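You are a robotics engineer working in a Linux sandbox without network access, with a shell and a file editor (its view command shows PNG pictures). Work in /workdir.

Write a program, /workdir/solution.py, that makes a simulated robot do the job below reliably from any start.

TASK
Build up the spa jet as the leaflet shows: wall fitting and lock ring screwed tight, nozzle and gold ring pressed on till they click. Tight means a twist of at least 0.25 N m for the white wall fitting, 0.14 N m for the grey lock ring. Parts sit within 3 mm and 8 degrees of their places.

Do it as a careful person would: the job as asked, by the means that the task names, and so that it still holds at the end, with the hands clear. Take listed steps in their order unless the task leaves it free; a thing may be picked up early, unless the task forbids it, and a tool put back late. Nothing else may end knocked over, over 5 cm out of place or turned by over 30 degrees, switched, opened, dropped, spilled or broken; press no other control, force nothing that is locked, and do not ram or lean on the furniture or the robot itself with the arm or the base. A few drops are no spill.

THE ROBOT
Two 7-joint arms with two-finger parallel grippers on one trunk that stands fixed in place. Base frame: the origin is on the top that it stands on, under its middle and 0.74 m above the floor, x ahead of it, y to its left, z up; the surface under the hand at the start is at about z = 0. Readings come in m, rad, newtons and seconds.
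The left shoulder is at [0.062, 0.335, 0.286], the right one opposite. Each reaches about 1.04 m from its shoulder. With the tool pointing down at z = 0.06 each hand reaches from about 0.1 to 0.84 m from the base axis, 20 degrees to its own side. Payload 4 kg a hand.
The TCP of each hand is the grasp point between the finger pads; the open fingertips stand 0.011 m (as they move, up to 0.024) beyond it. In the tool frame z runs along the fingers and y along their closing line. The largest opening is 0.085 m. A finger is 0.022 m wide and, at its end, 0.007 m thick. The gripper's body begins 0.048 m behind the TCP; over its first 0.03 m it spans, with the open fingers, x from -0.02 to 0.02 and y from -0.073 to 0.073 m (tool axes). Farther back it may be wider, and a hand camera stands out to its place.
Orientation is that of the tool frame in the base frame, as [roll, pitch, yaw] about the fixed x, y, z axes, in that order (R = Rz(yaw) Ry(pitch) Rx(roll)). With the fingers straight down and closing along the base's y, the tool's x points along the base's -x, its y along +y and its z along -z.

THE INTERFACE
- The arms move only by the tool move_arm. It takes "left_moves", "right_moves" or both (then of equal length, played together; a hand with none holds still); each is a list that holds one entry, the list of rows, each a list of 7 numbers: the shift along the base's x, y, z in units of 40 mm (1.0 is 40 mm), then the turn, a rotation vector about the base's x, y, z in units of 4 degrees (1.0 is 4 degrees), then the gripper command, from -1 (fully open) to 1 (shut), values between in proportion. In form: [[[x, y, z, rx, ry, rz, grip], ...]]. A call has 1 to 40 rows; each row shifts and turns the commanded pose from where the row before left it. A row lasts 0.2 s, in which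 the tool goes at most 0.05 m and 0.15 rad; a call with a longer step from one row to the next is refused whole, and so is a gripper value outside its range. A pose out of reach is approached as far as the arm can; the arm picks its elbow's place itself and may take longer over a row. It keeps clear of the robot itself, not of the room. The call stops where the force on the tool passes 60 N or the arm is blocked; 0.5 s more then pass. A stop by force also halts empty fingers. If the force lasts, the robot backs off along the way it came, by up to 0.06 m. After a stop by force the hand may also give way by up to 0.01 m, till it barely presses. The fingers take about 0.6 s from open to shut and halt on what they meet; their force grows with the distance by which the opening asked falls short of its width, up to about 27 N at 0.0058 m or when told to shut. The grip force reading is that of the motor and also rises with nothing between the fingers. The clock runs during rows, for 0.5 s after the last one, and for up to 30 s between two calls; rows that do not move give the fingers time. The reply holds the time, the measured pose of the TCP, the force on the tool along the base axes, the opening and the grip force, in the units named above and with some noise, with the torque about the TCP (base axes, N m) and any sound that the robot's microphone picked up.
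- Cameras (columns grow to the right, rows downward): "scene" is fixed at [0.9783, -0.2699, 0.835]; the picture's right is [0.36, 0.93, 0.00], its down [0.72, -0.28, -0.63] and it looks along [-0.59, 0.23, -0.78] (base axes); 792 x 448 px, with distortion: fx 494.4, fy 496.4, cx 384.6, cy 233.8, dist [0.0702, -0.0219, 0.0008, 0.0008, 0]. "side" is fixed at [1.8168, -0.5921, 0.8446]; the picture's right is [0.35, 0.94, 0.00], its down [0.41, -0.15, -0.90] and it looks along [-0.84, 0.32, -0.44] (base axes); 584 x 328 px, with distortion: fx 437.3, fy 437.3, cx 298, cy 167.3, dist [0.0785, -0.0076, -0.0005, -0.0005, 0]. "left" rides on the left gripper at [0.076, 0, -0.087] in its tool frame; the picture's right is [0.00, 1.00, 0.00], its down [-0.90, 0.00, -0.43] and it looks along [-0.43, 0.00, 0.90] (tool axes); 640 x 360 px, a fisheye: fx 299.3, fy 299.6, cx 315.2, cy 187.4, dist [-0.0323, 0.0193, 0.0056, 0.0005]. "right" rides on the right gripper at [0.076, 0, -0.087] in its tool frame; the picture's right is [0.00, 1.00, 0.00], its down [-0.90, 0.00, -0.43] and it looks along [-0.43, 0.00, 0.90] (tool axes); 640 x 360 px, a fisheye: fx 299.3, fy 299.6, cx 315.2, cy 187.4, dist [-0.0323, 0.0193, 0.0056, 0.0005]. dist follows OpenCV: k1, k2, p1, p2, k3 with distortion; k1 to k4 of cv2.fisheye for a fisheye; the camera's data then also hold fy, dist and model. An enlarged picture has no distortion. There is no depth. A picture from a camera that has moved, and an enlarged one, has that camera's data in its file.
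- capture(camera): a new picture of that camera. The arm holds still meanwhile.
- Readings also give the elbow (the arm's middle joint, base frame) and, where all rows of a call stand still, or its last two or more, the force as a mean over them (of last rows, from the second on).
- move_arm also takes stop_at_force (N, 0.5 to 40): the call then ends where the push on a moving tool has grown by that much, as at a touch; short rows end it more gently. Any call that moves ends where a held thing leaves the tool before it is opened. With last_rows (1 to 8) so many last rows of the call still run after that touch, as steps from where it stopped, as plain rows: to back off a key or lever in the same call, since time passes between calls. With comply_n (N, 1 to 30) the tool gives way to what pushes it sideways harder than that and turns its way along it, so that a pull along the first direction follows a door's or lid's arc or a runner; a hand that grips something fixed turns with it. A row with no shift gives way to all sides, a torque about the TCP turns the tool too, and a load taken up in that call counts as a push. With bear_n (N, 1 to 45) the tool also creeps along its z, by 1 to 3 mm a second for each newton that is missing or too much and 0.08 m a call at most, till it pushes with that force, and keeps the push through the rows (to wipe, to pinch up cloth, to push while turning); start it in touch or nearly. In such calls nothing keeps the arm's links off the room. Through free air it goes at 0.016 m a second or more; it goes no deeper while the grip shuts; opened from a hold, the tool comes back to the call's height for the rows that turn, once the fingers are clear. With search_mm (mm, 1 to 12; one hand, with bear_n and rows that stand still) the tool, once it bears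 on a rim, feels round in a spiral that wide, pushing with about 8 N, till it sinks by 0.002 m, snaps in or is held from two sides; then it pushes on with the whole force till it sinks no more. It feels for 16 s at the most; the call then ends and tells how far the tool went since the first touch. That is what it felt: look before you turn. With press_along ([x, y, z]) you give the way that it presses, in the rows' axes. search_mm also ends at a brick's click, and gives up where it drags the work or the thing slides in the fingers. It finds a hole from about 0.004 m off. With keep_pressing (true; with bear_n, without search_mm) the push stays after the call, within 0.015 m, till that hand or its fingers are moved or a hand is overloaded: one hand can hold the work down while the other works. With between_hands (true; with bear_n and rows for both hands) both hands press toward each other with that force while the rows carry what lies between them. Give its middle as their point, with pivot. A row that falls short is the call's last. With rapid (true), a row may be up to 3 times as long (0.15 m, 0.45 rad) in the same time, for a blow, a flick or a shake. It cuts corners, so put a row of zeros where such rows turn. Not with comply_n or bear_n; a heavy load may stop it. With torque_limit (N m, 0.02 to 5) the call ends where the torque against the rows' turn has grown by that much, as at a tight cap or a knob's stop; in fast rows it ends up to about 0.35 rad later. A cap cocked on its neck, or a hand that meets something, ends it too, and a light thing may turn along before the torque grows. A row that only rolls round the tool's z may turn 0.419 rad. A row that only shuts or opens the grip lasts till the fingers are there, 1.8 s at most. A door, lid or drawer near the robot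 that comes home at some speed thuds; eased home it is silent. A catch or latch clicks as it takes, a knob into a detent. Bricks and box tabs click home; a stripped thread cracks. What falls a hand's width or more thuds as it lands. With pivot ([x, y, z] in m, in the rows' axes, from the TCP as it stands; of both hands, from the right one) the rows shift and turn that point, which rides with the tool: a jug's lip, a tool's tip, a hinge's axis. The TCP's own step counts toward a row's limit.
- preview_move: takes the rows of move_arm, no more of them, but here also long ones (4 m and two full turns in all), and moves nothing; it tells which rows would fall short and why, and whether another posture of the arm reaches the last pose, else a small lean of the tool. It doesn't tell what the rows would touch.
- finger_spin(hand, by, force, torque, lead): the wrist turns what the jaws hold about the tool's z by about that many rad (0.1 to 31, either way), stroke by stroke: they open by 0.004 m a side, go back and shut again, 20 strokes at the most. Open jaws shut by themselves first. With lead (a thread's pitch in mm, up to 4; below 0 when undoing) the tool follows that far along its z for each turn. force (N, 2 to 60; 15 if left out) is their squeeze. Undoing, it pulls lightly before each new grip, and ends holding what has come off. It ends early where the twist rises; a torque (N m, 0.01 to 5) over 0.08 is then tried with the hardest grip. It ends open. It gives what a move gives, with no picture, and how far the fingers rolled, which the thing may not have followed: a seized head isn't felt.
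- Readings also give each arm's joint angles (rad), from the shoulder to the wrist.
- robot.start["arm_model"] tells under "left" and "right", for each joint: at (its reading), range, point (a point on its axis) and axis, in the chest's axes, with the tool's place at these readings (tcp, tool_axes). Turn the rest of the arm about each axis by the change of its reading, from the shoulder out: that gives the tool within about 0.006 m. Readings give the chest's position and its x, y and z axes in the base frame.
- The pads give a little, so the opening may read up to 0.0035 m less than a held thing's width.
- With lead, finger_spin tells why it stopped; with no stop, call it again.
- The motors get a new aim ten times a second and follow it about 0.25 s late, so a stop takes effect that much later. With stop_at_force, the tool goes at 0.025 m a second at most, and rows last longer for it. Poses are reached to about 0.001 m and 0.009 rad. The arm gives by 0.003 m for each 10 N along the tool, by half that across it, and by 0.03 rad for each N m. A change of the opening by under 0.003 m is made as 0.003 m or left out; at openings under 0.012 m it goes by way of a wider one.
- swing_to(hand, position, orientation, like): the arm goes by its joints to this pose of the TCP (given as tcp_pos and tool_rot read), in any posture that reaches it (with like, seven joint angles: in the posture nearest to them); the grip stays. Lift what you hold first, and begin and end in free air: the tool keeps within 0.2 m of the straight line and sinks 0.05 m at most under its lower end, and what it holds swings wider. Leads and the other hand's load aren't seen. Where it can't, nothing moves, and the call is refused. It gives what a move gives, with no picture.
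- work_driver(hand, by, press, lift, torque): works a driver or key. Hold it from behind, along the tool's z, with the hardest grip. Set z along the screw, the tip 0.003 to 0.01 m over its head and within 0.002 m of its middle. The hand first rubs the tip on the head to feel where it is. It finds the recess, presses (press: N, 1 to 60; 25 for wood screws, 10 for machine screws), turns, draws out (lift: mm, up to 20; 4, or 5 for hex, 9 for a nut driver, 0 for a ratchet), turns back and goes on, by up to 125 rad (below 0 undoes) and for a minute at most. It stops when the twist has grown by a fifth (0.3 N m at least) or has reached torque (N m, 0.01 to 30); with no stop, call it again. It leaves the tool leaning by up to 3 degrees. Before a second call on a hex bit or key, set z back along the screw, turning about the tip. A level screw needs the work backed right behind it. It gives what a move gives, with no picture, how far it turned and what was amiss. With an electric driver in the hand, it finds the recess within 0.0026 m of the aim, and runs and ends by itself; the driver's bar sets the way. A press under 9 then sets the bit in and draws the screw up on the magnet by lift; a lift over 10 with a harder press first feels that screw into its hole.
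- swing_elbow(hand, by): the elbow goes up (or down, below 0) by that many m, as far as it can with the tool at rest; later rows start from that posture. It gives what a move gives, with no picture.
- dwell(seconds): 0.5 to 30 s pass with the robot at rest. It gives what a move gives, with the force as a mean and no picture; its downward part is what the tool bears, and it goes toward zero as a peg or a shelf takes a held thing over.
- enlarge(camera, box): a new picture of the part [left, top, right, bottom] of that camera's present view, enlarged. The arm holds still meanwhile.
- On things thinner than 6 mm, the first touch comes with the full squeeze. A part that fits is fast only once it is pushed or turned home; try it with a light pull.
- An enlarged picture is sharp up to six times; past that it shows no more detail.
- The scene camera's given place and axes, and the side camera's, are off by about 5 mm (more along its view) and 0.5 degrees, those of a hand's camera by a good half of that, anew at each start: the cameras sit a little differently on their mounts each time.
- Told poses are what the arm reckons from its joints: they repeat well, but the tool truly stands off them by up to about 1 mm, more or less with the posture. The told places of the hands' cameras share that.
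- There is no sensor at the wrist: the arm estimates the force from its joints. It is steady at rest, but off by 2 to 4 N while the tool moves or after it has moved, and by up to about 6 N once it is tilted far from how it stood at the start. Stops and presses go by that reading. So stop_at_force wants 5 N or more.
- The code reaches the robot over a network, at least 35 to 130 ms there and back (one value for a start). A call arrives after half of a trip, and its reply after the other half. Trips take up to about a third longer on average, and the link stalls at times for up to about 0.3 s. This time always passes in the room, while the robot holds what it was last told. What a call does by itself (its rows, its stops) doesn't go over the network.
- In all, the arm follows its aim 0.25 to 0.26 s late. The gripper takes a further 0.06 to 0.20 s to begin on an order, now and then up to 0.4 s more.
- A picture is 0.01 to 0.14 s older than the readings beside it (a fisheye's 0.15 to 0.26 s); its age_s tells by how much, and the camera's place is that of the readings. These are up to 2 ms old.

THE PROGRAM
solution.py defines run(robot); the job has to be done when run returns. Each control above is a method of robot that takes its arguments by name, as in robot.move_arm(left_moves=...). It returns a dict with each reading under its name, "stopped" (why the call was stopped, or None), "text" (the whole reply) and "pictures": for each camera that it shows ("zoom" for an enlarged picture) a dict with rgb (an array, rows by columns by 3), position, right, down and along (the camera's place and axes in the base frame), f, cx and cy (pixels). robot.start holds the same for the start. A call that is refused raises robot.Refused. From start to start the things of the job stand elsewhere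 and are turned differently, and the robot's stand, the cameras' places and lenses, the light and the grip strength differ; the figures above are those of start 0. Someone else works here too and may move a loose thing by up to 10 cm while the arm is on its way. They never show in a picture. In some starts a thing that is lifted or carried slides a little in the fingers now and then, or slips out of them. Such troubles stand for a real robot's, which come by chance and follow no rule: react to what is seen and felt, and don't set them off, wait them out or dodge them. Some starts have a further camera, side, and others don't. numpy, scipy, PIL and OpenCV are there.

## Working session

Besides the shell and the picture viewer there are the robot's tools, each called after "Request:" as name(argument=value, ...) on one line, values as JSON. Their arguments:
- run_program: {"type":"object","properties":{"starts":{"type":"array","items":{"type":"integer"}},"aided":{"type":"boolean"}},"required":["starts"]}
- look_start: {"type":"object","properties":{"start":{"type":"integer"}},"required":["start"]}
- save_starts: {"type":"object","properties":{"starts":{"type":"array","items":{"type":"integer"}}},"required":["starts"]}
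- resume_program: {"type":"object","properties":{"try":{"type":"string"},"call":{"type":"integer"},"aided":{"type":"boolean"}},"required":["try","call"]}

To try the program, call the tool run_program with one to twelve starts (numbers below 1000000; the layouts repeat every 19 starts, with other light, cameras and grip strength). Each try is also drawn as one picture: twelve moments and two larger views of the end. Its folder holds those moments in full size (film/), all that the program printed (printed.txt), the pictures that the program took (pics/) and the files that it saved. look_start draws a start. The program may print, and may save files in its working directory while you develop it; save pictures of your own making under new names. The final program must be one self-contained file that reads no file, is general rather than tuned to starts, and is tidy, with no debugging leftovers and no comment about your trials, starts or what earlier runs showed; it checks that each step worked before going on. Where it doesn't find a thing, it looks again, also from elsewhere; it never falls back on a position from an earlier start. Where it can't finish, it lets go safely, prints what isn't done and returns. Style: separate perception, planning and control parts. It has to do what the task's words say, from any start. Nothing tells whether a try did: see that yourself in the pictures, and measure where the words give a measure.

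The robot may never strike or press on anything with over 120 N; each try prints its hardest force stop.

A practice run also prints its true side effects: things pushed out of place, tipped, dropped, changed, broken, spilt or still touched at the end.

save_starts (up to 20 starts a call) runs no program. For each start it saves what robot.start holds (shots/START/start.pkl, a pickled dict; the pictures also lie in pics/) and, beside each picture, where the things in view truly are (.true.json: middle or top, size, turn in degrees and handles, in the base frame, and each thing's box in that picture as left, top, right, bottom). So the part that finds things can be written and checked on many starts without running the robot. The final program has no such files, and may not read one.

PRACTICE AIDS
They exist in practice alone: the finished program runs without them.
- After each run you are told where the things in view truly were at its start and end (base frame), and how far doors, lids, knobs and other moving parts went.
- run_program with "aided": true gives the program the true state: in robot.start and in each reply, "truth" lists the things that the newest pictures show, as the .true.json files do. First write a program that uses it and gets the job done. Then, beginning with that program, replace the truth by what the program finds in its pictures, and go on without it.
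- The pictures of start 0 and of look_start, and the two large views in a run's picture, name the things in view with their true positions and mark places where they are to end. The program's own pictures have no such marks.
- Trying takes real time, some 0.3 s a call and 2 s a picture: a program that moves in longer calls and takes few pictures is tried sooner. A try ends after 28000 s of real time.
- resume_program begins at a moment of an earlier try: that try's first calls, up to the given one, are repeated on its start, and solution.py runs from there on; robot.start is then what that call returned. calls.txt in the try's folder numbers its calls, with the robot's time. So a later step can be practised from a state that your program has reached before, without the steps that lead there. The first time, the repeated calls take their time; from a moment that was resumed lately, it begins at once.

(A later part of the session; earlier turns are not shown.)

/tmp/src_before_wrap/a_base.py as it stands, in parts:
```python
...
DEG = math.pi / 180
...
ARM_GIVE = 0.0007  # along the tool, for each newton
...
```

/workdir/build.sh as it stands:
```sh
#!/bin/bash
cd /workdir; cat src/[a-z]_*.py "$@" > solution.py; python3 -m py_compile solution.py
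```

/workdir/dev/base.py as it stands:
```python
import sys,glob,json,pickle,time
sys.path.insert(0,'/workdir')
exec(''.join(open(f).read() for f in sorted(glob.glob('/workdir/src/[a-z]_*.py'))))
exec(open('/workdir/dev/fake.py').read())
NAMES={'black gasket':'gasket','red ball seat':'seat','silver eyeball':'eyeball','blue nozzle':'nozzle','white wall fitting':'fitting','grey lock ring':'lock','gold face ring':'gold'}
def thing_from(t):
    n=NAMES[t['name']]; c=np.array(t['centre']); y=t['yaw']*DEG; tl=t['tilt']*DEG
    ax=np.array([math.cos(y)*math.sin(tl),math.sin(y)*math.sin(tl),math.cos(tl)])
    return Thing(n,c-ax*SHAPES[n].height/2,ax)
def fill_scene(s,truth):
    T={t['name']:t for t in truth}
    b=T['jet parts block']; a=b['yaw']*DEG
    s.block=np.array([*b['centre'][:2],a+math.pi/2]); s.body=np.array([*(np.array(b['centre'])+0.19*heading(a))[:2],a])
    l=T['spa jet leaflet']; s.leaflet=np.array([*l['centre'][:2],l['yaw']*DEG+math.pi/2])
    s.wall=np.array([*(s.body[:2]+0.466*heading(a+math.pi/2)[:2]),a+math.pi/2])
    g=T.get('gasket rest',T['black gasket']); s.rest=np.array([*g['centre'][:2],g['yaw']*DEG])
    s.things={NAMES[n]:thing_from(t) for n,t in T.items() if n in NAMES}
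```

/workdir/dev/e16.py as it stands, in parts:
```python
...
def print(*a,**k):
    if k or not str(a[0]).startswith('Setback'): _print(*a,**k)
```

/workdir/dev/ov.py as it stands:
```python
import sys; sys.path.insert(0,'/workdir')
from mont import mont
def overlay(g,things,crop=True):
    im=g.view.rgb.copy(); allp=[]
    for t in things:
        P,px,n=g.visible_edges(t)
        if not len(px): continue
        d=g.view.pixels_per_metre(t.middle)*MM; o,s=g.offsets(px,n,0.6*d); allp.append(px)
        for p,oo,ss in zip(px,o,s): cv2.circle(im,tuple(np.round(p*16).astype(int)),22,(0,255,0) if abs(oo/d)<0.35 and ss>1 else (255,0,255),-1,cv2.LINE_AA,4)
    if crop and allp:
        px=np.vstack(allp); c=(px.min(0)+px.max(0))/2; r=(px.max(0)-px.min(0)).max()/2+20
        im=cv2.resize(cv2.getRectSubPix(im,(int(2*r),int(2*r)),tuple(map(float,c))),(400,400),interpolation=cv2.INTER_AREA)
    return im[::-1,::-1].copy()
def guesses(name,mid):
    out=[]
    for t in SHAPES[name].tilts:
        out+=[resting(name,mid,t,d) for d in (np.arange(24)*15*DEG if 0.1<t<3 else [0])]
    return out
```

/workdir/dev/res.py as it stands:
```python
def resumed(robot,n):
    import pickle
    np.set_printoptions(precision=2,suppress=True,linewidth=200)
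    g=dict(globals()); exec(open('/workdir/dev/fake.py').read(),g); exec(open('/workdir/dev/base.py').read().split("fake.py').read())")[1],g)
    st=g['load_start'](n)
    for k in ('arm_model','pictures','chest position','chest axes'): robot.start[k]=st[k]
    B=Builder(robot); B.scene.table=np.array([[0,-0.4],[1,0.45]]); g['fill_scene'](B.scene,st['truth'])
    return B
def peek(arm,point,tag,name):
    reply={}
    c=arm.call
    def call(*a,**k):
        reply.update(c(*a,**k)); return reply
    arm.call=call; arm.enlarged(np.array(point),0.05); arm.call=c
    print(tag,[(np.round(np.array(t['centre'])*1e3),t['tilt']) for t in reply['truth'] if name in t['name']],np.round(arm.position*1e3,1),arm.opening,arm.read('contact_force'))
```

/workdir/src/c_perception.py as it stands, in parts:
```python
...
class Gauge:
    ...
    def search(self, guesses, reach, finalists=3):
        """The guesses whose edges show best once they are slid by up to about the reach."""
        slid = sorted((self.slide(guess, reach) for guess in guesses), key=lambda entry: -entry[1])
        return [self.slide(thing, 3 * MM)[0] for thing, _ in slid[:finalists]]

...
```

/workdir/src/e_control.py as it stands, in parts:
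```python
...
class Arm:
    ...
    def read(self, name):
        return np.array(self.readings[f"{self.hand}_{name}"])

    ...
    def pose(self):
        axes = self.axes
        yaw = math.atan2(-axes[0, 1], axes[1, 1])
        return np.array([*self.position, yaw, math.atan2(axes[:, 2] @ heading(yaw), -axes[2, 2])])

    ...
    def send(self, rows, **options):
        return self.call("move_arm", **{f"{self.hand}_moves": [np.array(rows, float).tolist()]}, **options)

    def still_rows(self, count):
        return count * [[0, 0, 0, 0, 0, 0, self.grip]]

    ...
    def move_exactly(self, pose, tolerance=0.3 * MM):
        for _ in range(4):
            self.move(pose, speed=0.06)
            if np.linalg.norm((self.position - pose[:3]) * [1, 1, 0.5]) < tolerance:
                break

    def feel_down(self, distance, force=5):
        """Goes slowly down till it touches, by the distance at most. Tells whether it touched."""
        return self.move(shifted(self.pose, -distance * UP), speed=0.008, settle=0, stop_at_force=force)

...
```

```bash
cd /workdir && python3 dev/show.py 066_start537 v/a.png 23 24 25 27 && cat dev/show.py | head -40; cat dev/hook.py | head -120
```

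```text
"""python3 dev/show.py RUN out.png fit... : overlays of saved fits"""
import sys,pickle,glob
sys.path.insert(0,'/workdir')
exec(''.join(open(f).read() for f in sorted(glob.glob('/workdir/src/[a-z]_*.py'))))
exec(open('/workdir/dev/ov.py').read())
def load_fit(run,i):
    F=pickle.load(open(f'{run}/fits.pkl','rb'))[i]
    rgb=cv2.imread(f"{run}/g/{F['id']}.jpg")[...,::-1].copy()
    v=View(dict(rgb=rgb,position=F['eye'],right=F['axes'][:,0],down=F['axes'][:,1],along=F['axes'][:,2],f=F['focal'][0],fy=F['focal'][1],cx=F['centre'][0],cy=F['centre'][1]))
    return Gauge(v,Jaws(*F['jaws']),[Thing(*o) for o in F['others']]),Thing(*F['thing']),F
if __name__=='__main__':
    run=glob.glob(f'/workdir/runs/{sys.argv[1]}*')[0]; ims=[];labs=[]
    for a in sys.argv[3:]:
        full=a.endswith('f'); i=int(a.rstrip('f')); g,t,F=load_fit(run,i); im=overlay(g,[t],not full)
        if full: im=cv2.resize(im,None,fx=400/max(im.shape),fy=400/max(im.shape),interpolation=cv2.INTER_AREA)
        ims.append(im); labs.append(f"{i} {t.name} q{F['q']:.2f} t{F['t']}")
    mont(ims,sys.argv[2],min(4,len(ims)),1.0,labs)


# ---- dev hook: logging only
import pickle,time,traceback,functools
_L=open('log.txt','w'); _S=dict(t=0,truth={},n=0,calls=0,depth=0); _PICS=[]
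_N={'black gasket':'gasket','red ball seat':'seat','silver eyeball':'eyeball','blue nozzle':'nozzle','white wall fitting':'fitting','grey lock ring':'lock','gold face ring':'gold'}
def _log(*a): print(f"{_S['t']:6.1f} #{_S['calls']}",*a,file=_L,flush=True)
def _mm(v): return '['+' '.join(f'{x*1e3:.1f}' for x in v)+']'
def _th(t):
    if t is None: return 'None'
    T=_S['truth'].get(t.name); s=f"{t.name} foot{_mm(t.foot)} tilt{t.tilt/DEG:.1f}"
    return s+(f" err{_mm(t.middle-T['centre'])} ttilt{T['tilt']}" if T else '')
class _R:
    def __init__(s,r): s._r=r; s.start=r.start; s.Refused=r.Refused
    def __getattr__(s,k):
        f=getattr(s._r,k)
        def g(**a):
            r=f(**a); _S['calls']+=1; _S['t']=r.get('time_s',_S['t'])
            if k in('capture','enlarge'): _S['truth']={_N.get(t['name']):t for t in r.get('truth',[])}
            ex={x:v for x,v in r.items() if not x.startswith(('left_','right_','chest')) and x not in('text','truth','pictures','time_s','stopped','arm_model','taken') and 'joints allow' not in x and not x.startswith(('hardest','stops so')) and not x.startswith('stopped') and k not in('capture','enlarge')}
            opt={x:round(v,2) for x,v in a.items() if x in('bear_n','search_mm','torque','by') or x=='stop_at_force' and v>10}
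            if ex or opt or (r.get('stopped') and 'changed by as much' not in r['stopped']):
                h='left' if 'left_moves' in a or a.get('hand')=='left' else 'right'
                _log('    ',k,opt,'p',_mm(r[h+'_tcp_pos']),'F',r.get(h+'_contact_force'),'w',r[h+'_gripper_width'],('touch' if 'changed by as much' in (r.get('stopped') or '') else r.get('stopped') or '')[:140],ex)
            return r
        return g
def _wrap(cls,name,after=None,before=None):
    f=getattr(cls,name)
    @functools.wraps(f)
    def g(self,*a,**k):
        if before: _log(name,before(self,*a,**k))
        try: r=f(self,*a,**k)
        except Trouble as e:
            if not hasattr(e,'seen'): e.seen=1; _log('  !!',name,type(e).__name__,e)
            raise
        if after: _log(' ',name,after(self,r,*a,**k))
        return r
    setattr(cls,name,g)
def _keep(g,r,tag):
    import os
    os.makedirs('g',exist_ok=True)
    if not hasattr(g,'_id'): _S['n']+=1; g._id=_S['n']; cv2.imwrite(f"g/{g._id}.jpg",g.view.rgb[...,::-1],[1,95])
    v=g.view; _PICS.append(dict(id=g._id,t=_S['t'],eye=v.eye,axes=v.axes,focal=v.focal,centre=v.centre,jaws=(g.jaws.tcp,g.jaws.axes,g.jaws.opening),others=[(o.name,o.foot,o.axis) for o in g.others],thing=(r[0].name,r[0].foot,r[0].axis),q=r[1],tag=tag)); return f"g{g._id}/{len(_PICS)-1}"
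_in=[0]
_m0=Gauge.measure; _s0=Gauge.settle
def _measure(self,*a,**k):
    _in[0]+=1; r=_m0(self,*a,**k); _in[0]-=1; tag=_keep(self,r,'m')
    if r[0].name!='body' or r[1]<0.7: _log('   measure',tag,_th(r[0]),f'q{r[1]:.2f}')
    return r
def _settle(self,*a,**k):
    r=_s0(self,*a,**k)
    if not _in[0]:
        import sys; c=sys._getframe(1).f_code.co_name
        tag=_keep(self,r,'s')
        if c!='<genexpr>': _log('   settle',tag,_th(r[0]),f'q{r[1]:.2f}','moved',_mm(r[0].foot-a[0].foot))
    return r
_c0=Gauge.choose
def _choose(self,*a,**k):
    _in[0]+=1; r=_c0(self,*a,**k); _in[0]-=1; tag=_keep(self,r,'c')
    _log(f'   choose{len(a[0])}',tag,_th(r[0]),f'q{r[1]:.2f}','moved',_mm(r[0].foot-a[0][0].foot))
    return r
Gauge.measure=_measure; Gauge.choose=_choose
_wrap(Finder,'survey',lambda s,r:f"body{np.round(s.scene.body,3)} "+' '.join(n+_mm(t.middle[:2]) for n,t in s.scene.things.items()))
_wrap(Finder,'overview',lambda s,r:len(r))
_wrap(Finder,'calibrate',lambda s,r,a:f"{a.hand} {_mm(a.mount)} {_mm(a.body_axis)}")
_wrap(Finder,'hover',lambda s,r,p,d,y:f"{r.hand} {_mm(p[:2])} {d} yaw{r.pose[3]/DEG:.0f} lean{r.pose[4]/DEG:.0f}")
_wrap(Finder,'locate'); _wrap(Bench,'park'); _wrap(Arm,'move'); _wrap(Handler,'confirm')
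_wrap(Handler,'pick',lambda s,r,t:f"{r[0].hand} yaw{r[1].pose[3]/DEG:.0f} lean{r[1].pose[4]/DEG:.0f} w{r[0].opening*1e3:.1f} held{_mm(r[0].held.foot)} lean_up{upright_lean(r[0].held)/DEG:.1f}")
_wrap(Handler,'set_down',lambda s,r,a,t=0:f"{_mm(a.position)} yaw{a.pose[3]/DEG:.0f} lean{a.pose[4]/DEG:.0f}")
_wrap(Arm,'feel_down',lambda s,r,*a,**k:f"touch={r} "+(f"foot{_mm(s.in_base(s.held).foot)}" if s.held else f"tips{(s.position[2]-fingertip_reach(s.opening))*1e3:.1f}"))
_wrap(Builder,'add',None,lambda s,n:'=========== '+n)
_wrap(Builder,'insert',lambda s,r,a:f"axis{_mm(a.body_axis)} q{np.round(a.posture,1)}")
_wrap(Bench,'unwind',lambda s,r,a,p:f"{a.hand} {r} {np.round(a.posture,1)}",lambda s,a,p:f"{a.hand} {np.round(a.posture,1)}")
_b0=Planner.best_route
def _best(self,*a):
    r=_b0(self,*a)
    if r is None and len(a[4])>len(hand_balls(0.05)): _S['n']+=1; pickle.dump((a,{k:v for k,v in vars(self.scene).items() if k not in('things','stack')},[(t.name,t.foot,t.axis,t.doubt) for t in self.scene.things.values()],list(self.scene.stack)),open(f"noroute{_S['n']}.pkl",'wb'))
    return r
Planner.best_route=_best
_wrap(Builder,'look_on_body',lambda s,r,*a,**k:f"{r[0].hand} {_th(r[1])}")
for _n in('centre','press','screw','align'): _wrap(Builder,_n)
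_wrap(Handler,'shove',lambda s,r,t:_th(t)); _wrap(Handler,'come_down'); _wrap(Handler,'take_off',None,lambda s,a,t:_th(t)); _wrap(Handler,'grip'); _wrap(Arm,'check_hold')
_sp0=Arm.spin
def _spin(self,*a,**k):
    r=_sp0(self,*a,**k)
    if r[0]:
        self.robot.capture(camera=self.hand); T=_S['truth']
        _log('   SPUN',[(n,round(T[n]['centre'][2]*1e3),T[n]['yaw']) for n in('gasket','fitting','lock') if n in T and T[n]['centre'][2]>0.05])
    return r
Arm.spin=_spin
_run=run
def run(robot):
    try: _run(_R(robot))
    except Exception: _log('CRASH',traceback.format_exc()[-700:]); print('CRASH')
    _log('END'); pickle.dump(_PICS,open('fits.pkl','wb'))
_f0=Bench.follow
def _follow(self,arm,route):
    ch=self.planner.chains[arm.hand]; r=_f0(self,arm,route); rr=self.scene.room_to_walls(ch.link_balls(arm.posture)).min()
    if not r or rr<0.005: _log('   drift',arm.hand,r,f'room {rr*1e3:.0f}',np.round(arm.posture,2),_mm(arm.position))
    return r
Bench.follow=_follow
```

View /workdir/v/a.png

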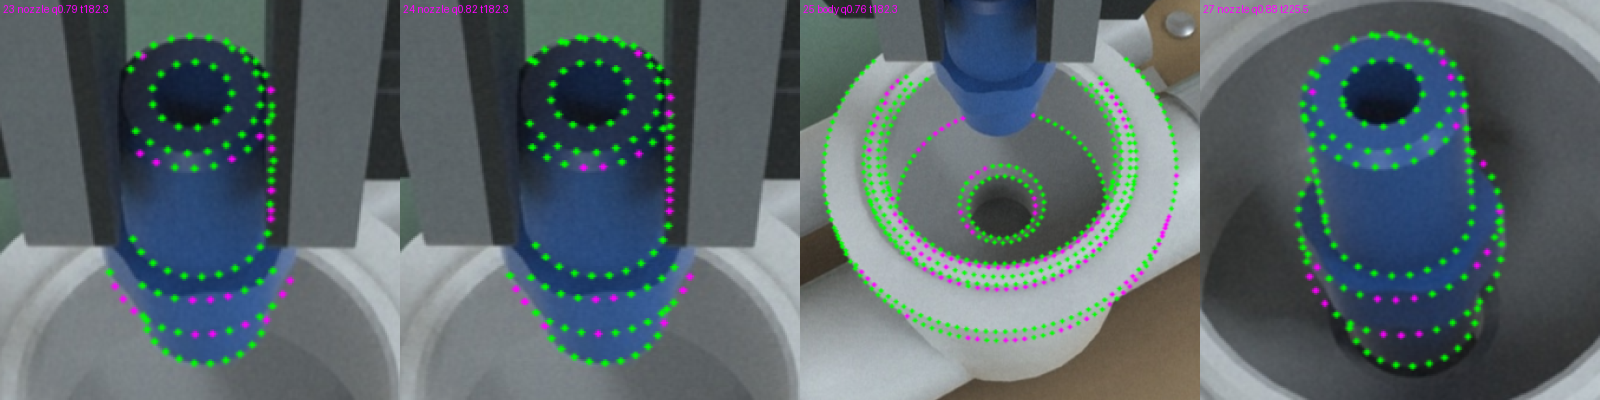

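```bash
cd /workdir && cat dev/res.py dev/e19.py; grep -n "HOMES\b" src/b_models.py src/a_base.py src/d_planning.py | head; grep -n -A3 '"nozzle"' src/b_models.py | head -40; grep -n "ARM_GIVE" src/*.py
```

```text
def resumed(robot,n):
    import pickle
    np.set_printoptions(precision=2,suppress=True,linewidth=200)
    g=dict(globals()); exec(open('/workdir/dev/fake.py').read(),g); exec(open('/workdir/dev/base.py').read().split("fake.py').read())")[1],g)
    st=g['load_start'](n)
    for k in ('arm_model','pictures','chest position','chest axes'): robot.start[k]=st[k]
    B=Builder(robot); B.scene.table=np.array([[0,-0.4],[1,0.45]]); g['fill_scene'](B.scene,st['truth'])
    return B
def peek(arm,point,tag,name):
    reply={}
    c=arm.call
    def call(*a,**k):
        reply.update(c(*a,**k)); return reply
    arm.call=call; arm.enlarged(np.array(point),0.05); arm.call=c
    print(tag,[(np.round(np.array(t['centre'])*1e3),t['tilt']) for t in reply['truth'] if name in t['name']],np.round(arm.position*1e3,1),arm.opening,arm.read('contact_force'))

def run(robot):
    B=resumed(robot,16); l,r=B.bench.arms
    r.mount=np.array([2.5,-1.5,-6.1,-0.8,2.2,0.4])*MM; r.body_axis=np.array([0.5995,-0.0162,0])
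    l.mount=np.array([-2.6,-1.0,6.7,-0.5,-2.5,-0.5])*MM; l.body_axis=np.array([0.5996,-0.0166,0]); l.parked=True
    S=B.scene
    for n in ('nozzle','gasket','fitting','seat'): S.things.pop(n)
    S.stack+=['nozzle','gasket','fitting']
    B.persist(B.add,'seat'); B.finish()
src/b_models.py:95:HOMES = {"body": 0.0, "nozzle": 0.055, "gasket": 0.084, "fitting": 0.0737, "seat": 0.095, "eyeball": 0.101,
src/b_models.py:179:    return Thing(name, body_axis + HOMES[name] * UP)
src/b_models.py:217:        return max(HOMES[name] + SHAPES[name].height for name in self.stack)
src/b_models.py:221:        corners = np.vstack([SHAPES[name].outline + [0, HOMES[name]] for name in self.stack])
74:    "nozzle": Shape([(3, 0), (4.7, 0), (5.8, 1), (5.8, 11.2), (8.2, 11.2), (8.2, 17.2), (6, 17.2), (6, 33.2), (5.2, 34),
75-                     (3, 34)], (BLUE,), (90, 0, 180)),
76-    "gasket": Shape([(23.4, 0), (29, 0), (29, 5), (23.4, 5), (22.6, 4.1), (22.6, 0.9)], (BLACK, GREY)),
77-    "fitting": Shape([(14.4, 0), (17.4, 0), (18.6, 1.1), (18.6, 14.8), (28.2, 14.8), (28.2, 20.8), (20.6, 20.8),
--
93:PARTS = ("nozzle", "gasket", "fitting", "seat", "eyeball", "lock", "gold")
94-# The height of each part's foot in the finished jet.
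95:HOMES = {"body": 0.0, "nozzle": 0.055, "gasket": 0.084, "fitting": 0.0737, "seat": 0.095, "eyeball": 0.101,
96-         "lock": 0.0972, "gold": 0.1151}
97-
98-
src/a_base.py:25:ARM_GIVE = 0.0007  # along the tool, for each newton
src/e_control.py:116:        depth = 0.008 + force * ARM_GIVE
```

```bash
cd /workdir && cat > dev/e24.py <<'EOF'

def run(robot):
    B=resumed(robot,537%19); l,r=B.bench.arms
    r.grip=1.0
    P=[0.599,-0.0145,0.07]
    peek(r,P,'start','nozzle')
    for i in range(14):
        r.send([[0,0,-0.025,0,0,0,1]]+r.still_rows(2))
        peek(r,P,f'{i}','nozzle')
        print('   rot',np.round(r.pose[3:]/DEG,2), r.read('torque'), r.sounds.strip())
EOF
./build.sh dev/res.py dev/e24.py; cat runs/066_start537/calls.txt | sed -n 120,128p; ls runs/066_start537 | head -20
```

```text
120 184.6 s move_arm
121 186.2 s move_arm
122 187.3 s move_arm
123 188.4 s move_arm
124 189.4 s move_arm
125 190.4 s move_arm
126 193.2 s move_arm
127 196.6 s move_arm
128 200.3 s move_arm
calls.txt
film
film.png
fits.pkl
g
log.txt
pics
printed.txt
solution.py
```

Request:
resume_program(try="066_start537", call=125, aided=true)

```text
start 537: the program ran to its end; ended at 210 s after 29 calls; force stops 0; side effects: jet nozzle is still touched; picture: runs/067_start537/film.png
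truly, at the start (base frame, m): black gasket middle [0.27, 0.037, 0.011], turned -17.0 degrees; red ball seat middle [0.657, -0.133, 0.009], turned 99.0 degrees; silver eyeball middle [0.423, -0.136, 0.021], turned -21.0 degrees; blue nozzle middle [0.529, 0.064, 0.009], turned 8.0 degrees; white wall fitting middle [0.281, 0.14, 0.018], turned 102.0 degrees; grey lock ring middle [0.787, -0.061, 0.015], turned -165.0 degrees; gold face ring middle [0.927, -0.148, 0.009], turned 70.0 degrees; jet parts block middle [0.41, -0.016, 0.008], turned 0.0 degrees; gasket rest middle [0.27, 0.037, 0.004], turned -17.0 degrees; spa jet leaflet middle [0.73, 0.218, 0.133], turned -8.0 degrees
truly, at the end (base frame, m): black gasket middle [0.27, 0.037, 0.011], turned -17.0 degrees; red ball seat middle [0.657, -0.133, 0.009], turned 99.0 degrees; silver eyeball middle [0.423, -0.136, 0.021], turned -21.0 degrees; blue nozzle middle [0.6, -0.016, 0.077], turned -176.0 degrees; white wall fitting middle [0.281, 0.14, 0.018], turned 102.0 degrees; grey lock ring middle [0.787, -0.061, 0.015], turned -165.0 degrees; gold face ring middle [0.927, -0.148, 0.009], turned 70.0 degrees; jet parts block middle [0.41, -0.016, 0.008], turned 0.0 degrees; spa jet leaflet middle [0.73, 0.218, 0.133], turned -8.0 degrees; gasket rest middle [0.27, 0.037, 0.004], turned -17.0 degrees
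start [(array([601., -16.,  88.]), 1)] [599.7 -14.5 122.6] 0.012 [0.2 0.1 1. ]
0 [(array([600., -16.,  86.]), 1)] [599.7 -14.8 121. ] 0.012 [0.  0.2 0.9]
   rot [59.97 -0.17] [-0.12  0.04 -0.02] 
1 [(array([600., -16.,  85.]), 1)] [599.6 -14.5 120.1] 0.012 [0.1 0.  1. ]
   rot [59.97 -0.17] [-0.13  0.02  0.01] 
2 [(array([600., -16.,  84.]), 1)] [599.4 -14.5 119. ] 0.012 [ 0.  -0.4  1.2]
   rot [59.97 -0.17] [-0.1  -0.03  0.06] 
3 [(array([600., -16.,  83.]), 1)] [599.5 -14.6 118. ] 0.012 [ 0.1 -0.3  1.3]
   rot [59.97 -0.17] [-0.16  0.1   0.08] 
4 [(array([600., -16.,  82.]), 1)] [599.5 -14.6 117.1] 0.012 [ 0.2 -0.1  1.8]
   rot [59.97 -0.17] [-0.13  0.08  0.  ] 
5 [(array([600., -16.,  81.]), 1)] [599.8 -14.5 115.9] 0.012 [0.  0.1 1.8]
   rot [59.97 -0.11] [-0.26 -0.09  0.03] 
6 [(array([600., -16.,  81.]), 1)] [599.8 -14.5 115.4] 0.012 [-0.7 -0.2  3.5]
   rot [59.97 -0.17] [-0.26 -0.12  0.03] 
7 [(array([600., -16.,  80.]), 1)] [599.7 -14.5 115.3] 0.012 [-0.5 -0.3  3.9]
   rot [59.97 -0.17] [-0.26 -0.09  0.03] 
8 [(array([600., -16.,  80.]), 1)] [599.7 -14.7 114.4] 0.012 [-0.8 -0.4  5. ]
   rot [59.97 -0.17] [-0.25 -0.11  0.02] 
9 [(array([600., -16.,  80.]), 1)] [599.7 -14.6 114.2] 0.012 [-1.  -0.4  5.4]
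   rot [59.97 -0.17] [-0.26 -0.1   0.02] 
10 [(array([600., -16.,  79.]), 1)] [599.7 -14.3 113.7] 0.012 [-1.1 -0.4  6.3]
   rot [59.97 -0.17] [-0.27 -0.08 -0.02] 
11 [(array([600., -16.,  79.]), 1)] [599.7 -14.3 113.5] 0.012 [-1.3 -0.5  6.8]
   rot [59.97 -0.17] [-0.28 -0.07 -0.02] 
12 [(array([600., -16.,  77.]), 1)] [599.8 -14.6 112. ] 0.012 [-0.6 -0.1  6.7]
   rot [59.97 -0.17] [-0.23  0.02  0.04] 
13 [(array([600., -16.,  77.]), 1)] [599.8 -14.6 111.7] 0.012 [-1.1 -0.3  8.3]
   rot [59.97 -0.17] [-0.25  0.03  0.03]
```

```bash
cd /workdir && cat > dev/e24.py <<'EOF'

def run(robot):
    B=resumed(robot,537%19); l,r=B.bench.arms
    r.grip=1.0
    P=[0.599,-0.0145,0.07]
    def pk(tag):
        peek(r,P,tag,'nozzle'); print('   rot',np.round(r.pose[3:]/DEG,2), r.read('tool_rot'), r.read('torque'), np.round(r.posture,3), r.sounds.strip())
    pk('start')
    print(r.feel_down(0.0175,8)); pk('feel')
    for f in (24,32):
        print(r.feel_down(0.008+f*ARM_GIVE,f)); pk(f'push{f}')
EOF
./build.sh dev/res.py dev/e24.py
```

```text
(no output)
```

Request:
resume_program(try="066_start537", call=125, aided=true)

```text
start 537: the program ran to its end; ended at 202 s after 7 calls; force stops 0; side effects: jet nozzle is still touched; picture: runs/068_start537/film.png
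truly, at the start (base frame, m): black gasket middle [0.27, 0.037, 0.011], turned -17.0 degrees; red ball seat middle [0.657, -0.133, 0.009], turned 99.0 degrees; silver eyeball middle [0.423, -0.136, 0.021], turned -21.0 degrees; blue nozzle middle [0.529, 0.064, 0.009], turned 8.0 degrees; white wall fitting middle [0.281, 0.14, 0.018], turned 102.0 degrees; grey lock ring middle [0.787, -0.061, 0.015], turned -165.0 degrees; gold face ring middle [0.927, -0.148, 0.009], turned 70.0 degrees; jet parts block middle [0.41, -0.016, 0.008], turned 0.0 degrees; gasket rest middle [0.27, 0.037, 0.004], turned -17.0 degrees; spa jet leaflet middle [0.73, 0.218, 0.133], turned -8.0 degrees
truly, at the end (base frame, m): black gasket middle [0.27, 0.037, 0.011], turned -17.0 degrees; red ball seat middle [0.657, -0.133, 0.009], turned 99.0 degrees; silver eyeball middle [0.423, -0.136, 0.021], turned -21.0 degrees; blue nozzle middle [0.6, -0.016, 0.072], turned 178.0 degrees; white wall fitting middle [0.281, 0.14, 0.018], turned 102.0 degrees; grey lock ring middle [0.787, -0.061, 0.015], turned -165.0 degrees; gold face ring middle [0.927, -0.148, 0.009], turned 70.0 degrees; jet parts block middle [0.41, -0.016, 0.008], turned 0.0 degrees; spa jet leaflet middle [0.73, 0.218, 0.133], turned -8.0 degrees; gasket rest middle [0.27, 0.037, 0.004], turned -17.0 degrees
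start [(array([601., -16.,  88.]), 1)] [599.7 -14.5 122.6] 0.012 [0.2 0.1 1. ]
   rot [59.97 -0.11] [-3.13 -0.   -2.1 ] [-0.13  0.04  0.06] [ 0.57  0.91  0.1   1.03 -0.07  1.2  -2.58] 
True
feel [(array([601., -15.,  76.]), 4)] [600.8 -13.4 111. ] 0.012 [1.2 1.6 1.9]
   rot [60.02  0.  ] [ 3.14  0.   -2.09] [-0.21 -0.07  0.07] [ 0.57  0.92  0.09  1.04 -0.08  1.19 -2.57] 
True
push24 [(array([600., -16.,  72.]), 2)] [599.9 -14.  106.4] 0.012 [-0.5  0.4  1.9]
   rot [60.08  0.29] [-3.14  0.01 -2.09] [-0.14 -0.12  0.17] [ 0.57  0.92  0.1   1.06 -0.09  1.16 -2.57] snap
True
push32 [(array([600., -16.,  72.]), 2)] [600.2 -13.4 103.9] 0.0117 [0.1 1.4 2.3]
   rot [60.02  0.17] [ 3.14  0.   -2.09] [-0.18 -0.12  0.03] [ 0.57  0.93  0.11  1.05 -0.09  1.16 -2.57] snap
```

```bash
cd /workdir && cat > dev/pushes.py <<'EOF'
import glob,re,sys,numpy as np
for pat in sys.argv[1:]:
  for d in sorted(glob.glob(f'runs/{pat}_*')):
    out=[];cur=None;ax=None;last=None
    try: L=open(d+'/log.txt').readlines()
    except: continue
    for l in L:
        if '=====' in l: cur=l.split()[-1]; out.append('|'+cur[:3]) if cur in('nozzle','gold') else None
        if cur not in('nozzle','gold'): continue
        m=re.search(r'feel_down touch=(\w+) foot\[(.*?)\]',l)
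        if m: last=(m[1],np.array(m[2].split(),float))
        m=re.search(r'insert axis\[(.*?)\]',l)
        if m: ax=np.array(m[1].split(),float); out.append(f"ins{last[0][0]}{np.round(last[1]-ax,1)}".replace('  ',' '))
        m=re.search(r"stop_at_force': (\d+)\} p \[(.*?)\]",l)
        if m and ax is not None: p=np.array(m[2].split(),float); out.append(f"{m[1]}:{np.linalg.norm((p-ax)[:2]):.1f}"+('*' if 'snap' in l or 'click' in l else ''))
    print(d[5:],' '.join(out))
EOF
python3 dev/pushes.py 054 062 066
```

```text
054_start501 |noz insT[-0.1 -0.2 59.3] 24:0.4* |gol insF[ 3.000e-01 -1.000e-01 1.157e+02] 32:0.3*
054_start502 |noz insT[-0.1 -0.2 59.3] 24:0.9* |gol insF[2.000e-01 1.000e-01 1.153e+02] 32:0.7*
054_start503 |noz insT[ 0.2 0.3 59.9] 24:0.6* |gol insF[-1.000e-01 2.000e-01 1.141e+02] 32:0.6*
054_start504 |noz insT[-0.3 -0.1 59.9] 24:0.3* |gol insF[ 1.000e-01 -1.000e-01 1.151e+02] 32:0.9*
054_start505 |noz insT[ 0.1 0.6 59.3] 24:0.8* |gol insF[ 1.000e-01 -3.000e-01 1.156e+02] 32:0.3*
054_start506 |noz insT[ 0.7 -0.5 59.7] 24:0.7* |gol insF[ 0.5  0.3 115.3] 32:0.4*
054_start507 |noz insT[-0.2 0.7 59.7] 24:0.4* |gol insF[ 1.000e-01 -2.000e-01 1.152e+02] 32:0.7*
054_start508 |noz insT[ 0.  0. 59.7] 24:0.6* |gol insF[ 0.6  0. 115.5] 32:0.2*
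054_start509 |noz insT[ 0. -0.1 60.2] 24:1.3* |gol |gol insF[ 4.000e-01 -1.000e-01 1.151e+02] 32:0.8*
054_start510 |noz insT[ 0.6 0.1 59.9] 24:0.9* |gol insF[ 0.3  0. 115.3] 32:0.4*
054_start511 |noz insT[ 0.5 0.4 59.4] 24:0.5* |gol insT[-1.000e-01 4.000e-01 1.152e+02] 32:0.6*
054_start512 |noz insT[ 0.2 -0.1 59.8] 24:0.3* |gol insF[ 3.000e-01 -1.000e-01 1.151e+02] 32:0.5*
062_start425 |noz |noz |noz |noz insT[ 0. -0.3 59.7] 24:1.0* |gol |gol insF[ 0.4  0. 116.4] 32:0.4*
062_start436 |noz insT[ 0.1 0. 59.7] 24:1.6* |gol insT[ 0.2 -0.3 114.9] 32:0.6*
062_start501 |noz insT[-0.3 0. 59.4] 24:0.2* |gol insF[-6.000e-01 -1.000e-01 1.153e+02] 32:0.7*
062_start504 |noz insT[ 0.2 0.7 59.7] 24:0.8* |gol insF[ 0.  -0.5 114.9] 32:0.6*
062_start506 |noz insT[-0.6 0.1 59.4] 24:0.2* |gol insF[3.00e-01 1.00e-01 1.15e+02] 32:0.4*
062_start512 |noz insT[-0.1 0.3 59.5] 24:0.4* |gol insF[1.000e-01 0.000e+00 1.156e+02] 32:1.1*
062_start521 |noz insT[-0.1 -0.1 60. ] 24:1.3* |gol insF[ 6.000e-01 -1.000e-01 1.149e+02] 32:2.0*
062_start522 |noz insT[-0.3 0.4 59.4] 24:0.3* |gol insF[-1.000e-01 4.000e-01 1.153e+02] 32:0.6*
066_start531 |noz insT[ 0.3 0.1 60.2] 24:0.8* |gol insT[ -0.4 -0.2 115.5] 32:1.3*
066_start532 |noz insT[ 0.2 1.1 59.8] 24:1.7* |gol insF[1.000e-01 2.000e-01 1.156e+02] 32:0.6*
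066_start533 |noz insT[ 0.2 -0.3 59.5] 24:1.9* |gol insF[ 0.  -0.3 115.1] 32:1.2*
066_start534 |noz insT[ 0.2 0. 59.8] 24:1.3* |gol insF[ 0.3  0.4 115.5] 32:2.1*
066_start535 |noz insT[ 0.2 0.2 59.8] 24:0.8* |gol insF[ 5.000e-01 -1.000e-01 1.155e+02] 32:1.2*
066_start536 |noz insT[-0.4 0.2 59.7] 24:0.4* |gol insF[-1.000e-01 2.000e-01 1.154e+02] 32:0.7*
066_start537 |noz insF[ 1.8 1.6 58.2] 24:3.5 32:3.9 32:4.5 40:13.0 |noz 24:0.3* |gol |gol insF[ 0.4  0.2 115.4] 32:0.5*
066_start538 |noz insT[ 0.3 0.5 59.6] 24:0.5* |gol insF[ -0.4 -0.2 114.7] 32:1.6*
066_start539 |noz insT[ 0.6 0.1 59. ] 24:1.4* |gol insF[3.00e-01 1.00e-01 1.15e+02] 32:0.5*
066_start540 |noz insT[ 0.4 0.2 59.6] 24:0.6* |gol insF[-2.000e-01 1.000e-01 1.149e+02] 32:0.3*
066_start541 |noz |noz insT[-0.2 0.3 59.2] 24:0.7* |gol insF[1.000e-01 2.000e-01 1.149e+02] 32:0.4*
066_start542 |noz |noz insT[ 0. -1.1 59.1] 24:0.4* |gol |gol insT[-1.000e-01 1.000e-01 1.153e+02] 32:0.7*
```

```bash
cd /workdir && cat > dev/e24.py <<'EOF'

def run(robot):
    print(robot.start['text'][:900])
    B=resumed(robot,537%19); l,r=B.bench.arms
    r.grip=1.0
    P=[0.599,-0.0145,0.07]
    def pk(tag):
        peek(r,P,tag,'nozzle'); print('   rot',np.round(r.pose[3:]/DEG,2), r.read('tool_rot'), r.read('torque'), np.round(r.posture,3), r.sounds.strip())
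    pk('start')
    aim=np.array([0.5997,-0.0145,0.1115,60*DEG,0])
    r.move_exactly(aim); pk('recentred')
    for f in (24,32):
        print(r.feel_down(0.008+f*ARM_GIVE,f)); pk(f'push{f}')
EOF
./build.sh dev/res.py dev/e24.py
```

```text
(no output)
```

Request:
resume_program(try="066_start537", call=126, aided=true)

```text
start 537: the program ran to its end; ended at 205 s after 10 calls; force stops 0; side effects: jet nozzle is still touched; picture: runs/069_start537/film.png
truly, at the start (base frame, m): black gasket middle [0.27, 0.037, 0.011], turned -17.0 degrees; red ball seat middle [0.657, -0.133, 0.009], turned 99.0 degrees; silver eyeball middle [0.423, -0.136, 0.021], turned -21.0 degrees; blue nozzle middle [0.529, 0.064, 0.009], turned 8.0 degrees; white wall fitting middle [0.281, 0.14, 0.018], turned 102.0 degrees; grey lock ring middle [0.787, -0.061, 0.015], turned -165.0 degrees; gold face ring middle [0.927, -0.148, 0.009], turned 70.0 degrees; jet parts block middle [0.41, -0.016, 0.008], turned 0.0 degrees; gasket rest middle [0.27, 0.037, 0.004], turned -17.0 degrees; spa jet leaflet middle [0.73, 0.218, 0.133], turned -8.0 degrees
truly, at the end (base frame, m): black gasket middle [0.27, 0.037, 0.011], turned -17.0 degrees; red ball seat middle [0.657, -0.133, 0.009], turned 99.0 degrees; silver eyeball middle [0.423, -0.136, 0.021], turned -21.0 degrees; blue nozzle middle [0.6, -0.016, 0.072], turned 179.0 degrees; white wall fitting middle [0.281, 0.14, 0.018], turned 102.0 degrees; grey lock ring middle [0.787, -0.061, 0.015], turned -165.0 degrees; gold face ring middle [0.927, -0.148, 0.009], turned 70.0 degrees; jet parts block middle [0.41, -0.016, 0.008], turned 0.0 degrees; spa jet leaflet middle [0.73, 0.218,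 0.133], turned -8.0 degrees; gasket rest middle [0.27, 0.037, 0.004], turned -17.0 degrees
time_s: 193.2
left_tcp_pos: [0.5204, 0.2997, 0.7204]
left_tool_rot: [-3.136, -1.133, -0.005]
left_contact_force: [0.6, 0.6, 2.4]
left_torque: [0.07, 0.32, -0.02]
left_gripper_width: 0.0283
left_gripper_force: 0.0
left_joint angles: [-0.035, -0.216, -0.12, 1.267, 0.079, 0.96, -0.101]
left_elbow: [-0.0309, 0.3321, 0.697]
right_tcp_pos: [0.6007, -0.0132, 0.1114]
right_tool_rot: [3.141, 0.0, -2.095]
right_contact_force: [-1.1, -1.0, 8.4]
right_torque: [-0.2, 0.07, 0.05]
right_gripper_width: 0.012
right_gripper_force: 41.7
right_joint angles: [0.569, 0.922, 0.094, 1.038, -0.08, 1.185, -2.574]
right_elbow: [0.346, -0.1541, 0.5398]
right joints allow a turn about the tool's z of: [0.698, -6.109]
chest position: [0.0001, 0.0001, 0.2859]
chest axes: [[1.0, 0.0, 0.0002], [0.0, 1.0, 0.0], [-0.0002, 0.0, 1.0]]
start [(array([601., -15.,  77.]), 4)] [600.7 -13.2 111.4] 0.012 [-1.1 -1.   8.4]
   rot [59.97  0.  ] [ 3.14  0.   -2.1 ] [-0.2   0.07  0.05] [ 0.57  0.92  0.09  1.04 -0.08  1.19 -2.57] 
recentred [(array([600., -16.,  76.]), 0)] [599.4 -14.9 110.9] 0.012 [1.8 1.9 5.3]
   rot [59.79  0.11] [ 3.13  0.   -2.1 ] [-0.01  0.09 -0.04] [ 0.56  0.92  0.09  1.04 -0.09  1.18 -2.57] 
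True
push24 [(array([600., -16.,  72.]), 1)] [599.9 -14.  103.1] 0.012 [ 0.  -0.5  2.4]
   rot [59.91  0.29] [-3.13  0.01 -2.1 ] [-0.09  0.15  0.05] [ 0.57  0.92  0.1   1.06 -0.09  1.15 -2.57] snap
True
push32 [(array([600., -16.,  72.]), 1)] [600. -14. 103.] 0.012 [ 0.  -0.3  2.7]
   rot [59.91  0.52] [-3.14  0.01 -2.1 ] [-0.18  0.17 -0.03] [ 0.57  0.92  0.1   1.07 -0.09  1.15 -2.57] snap
```

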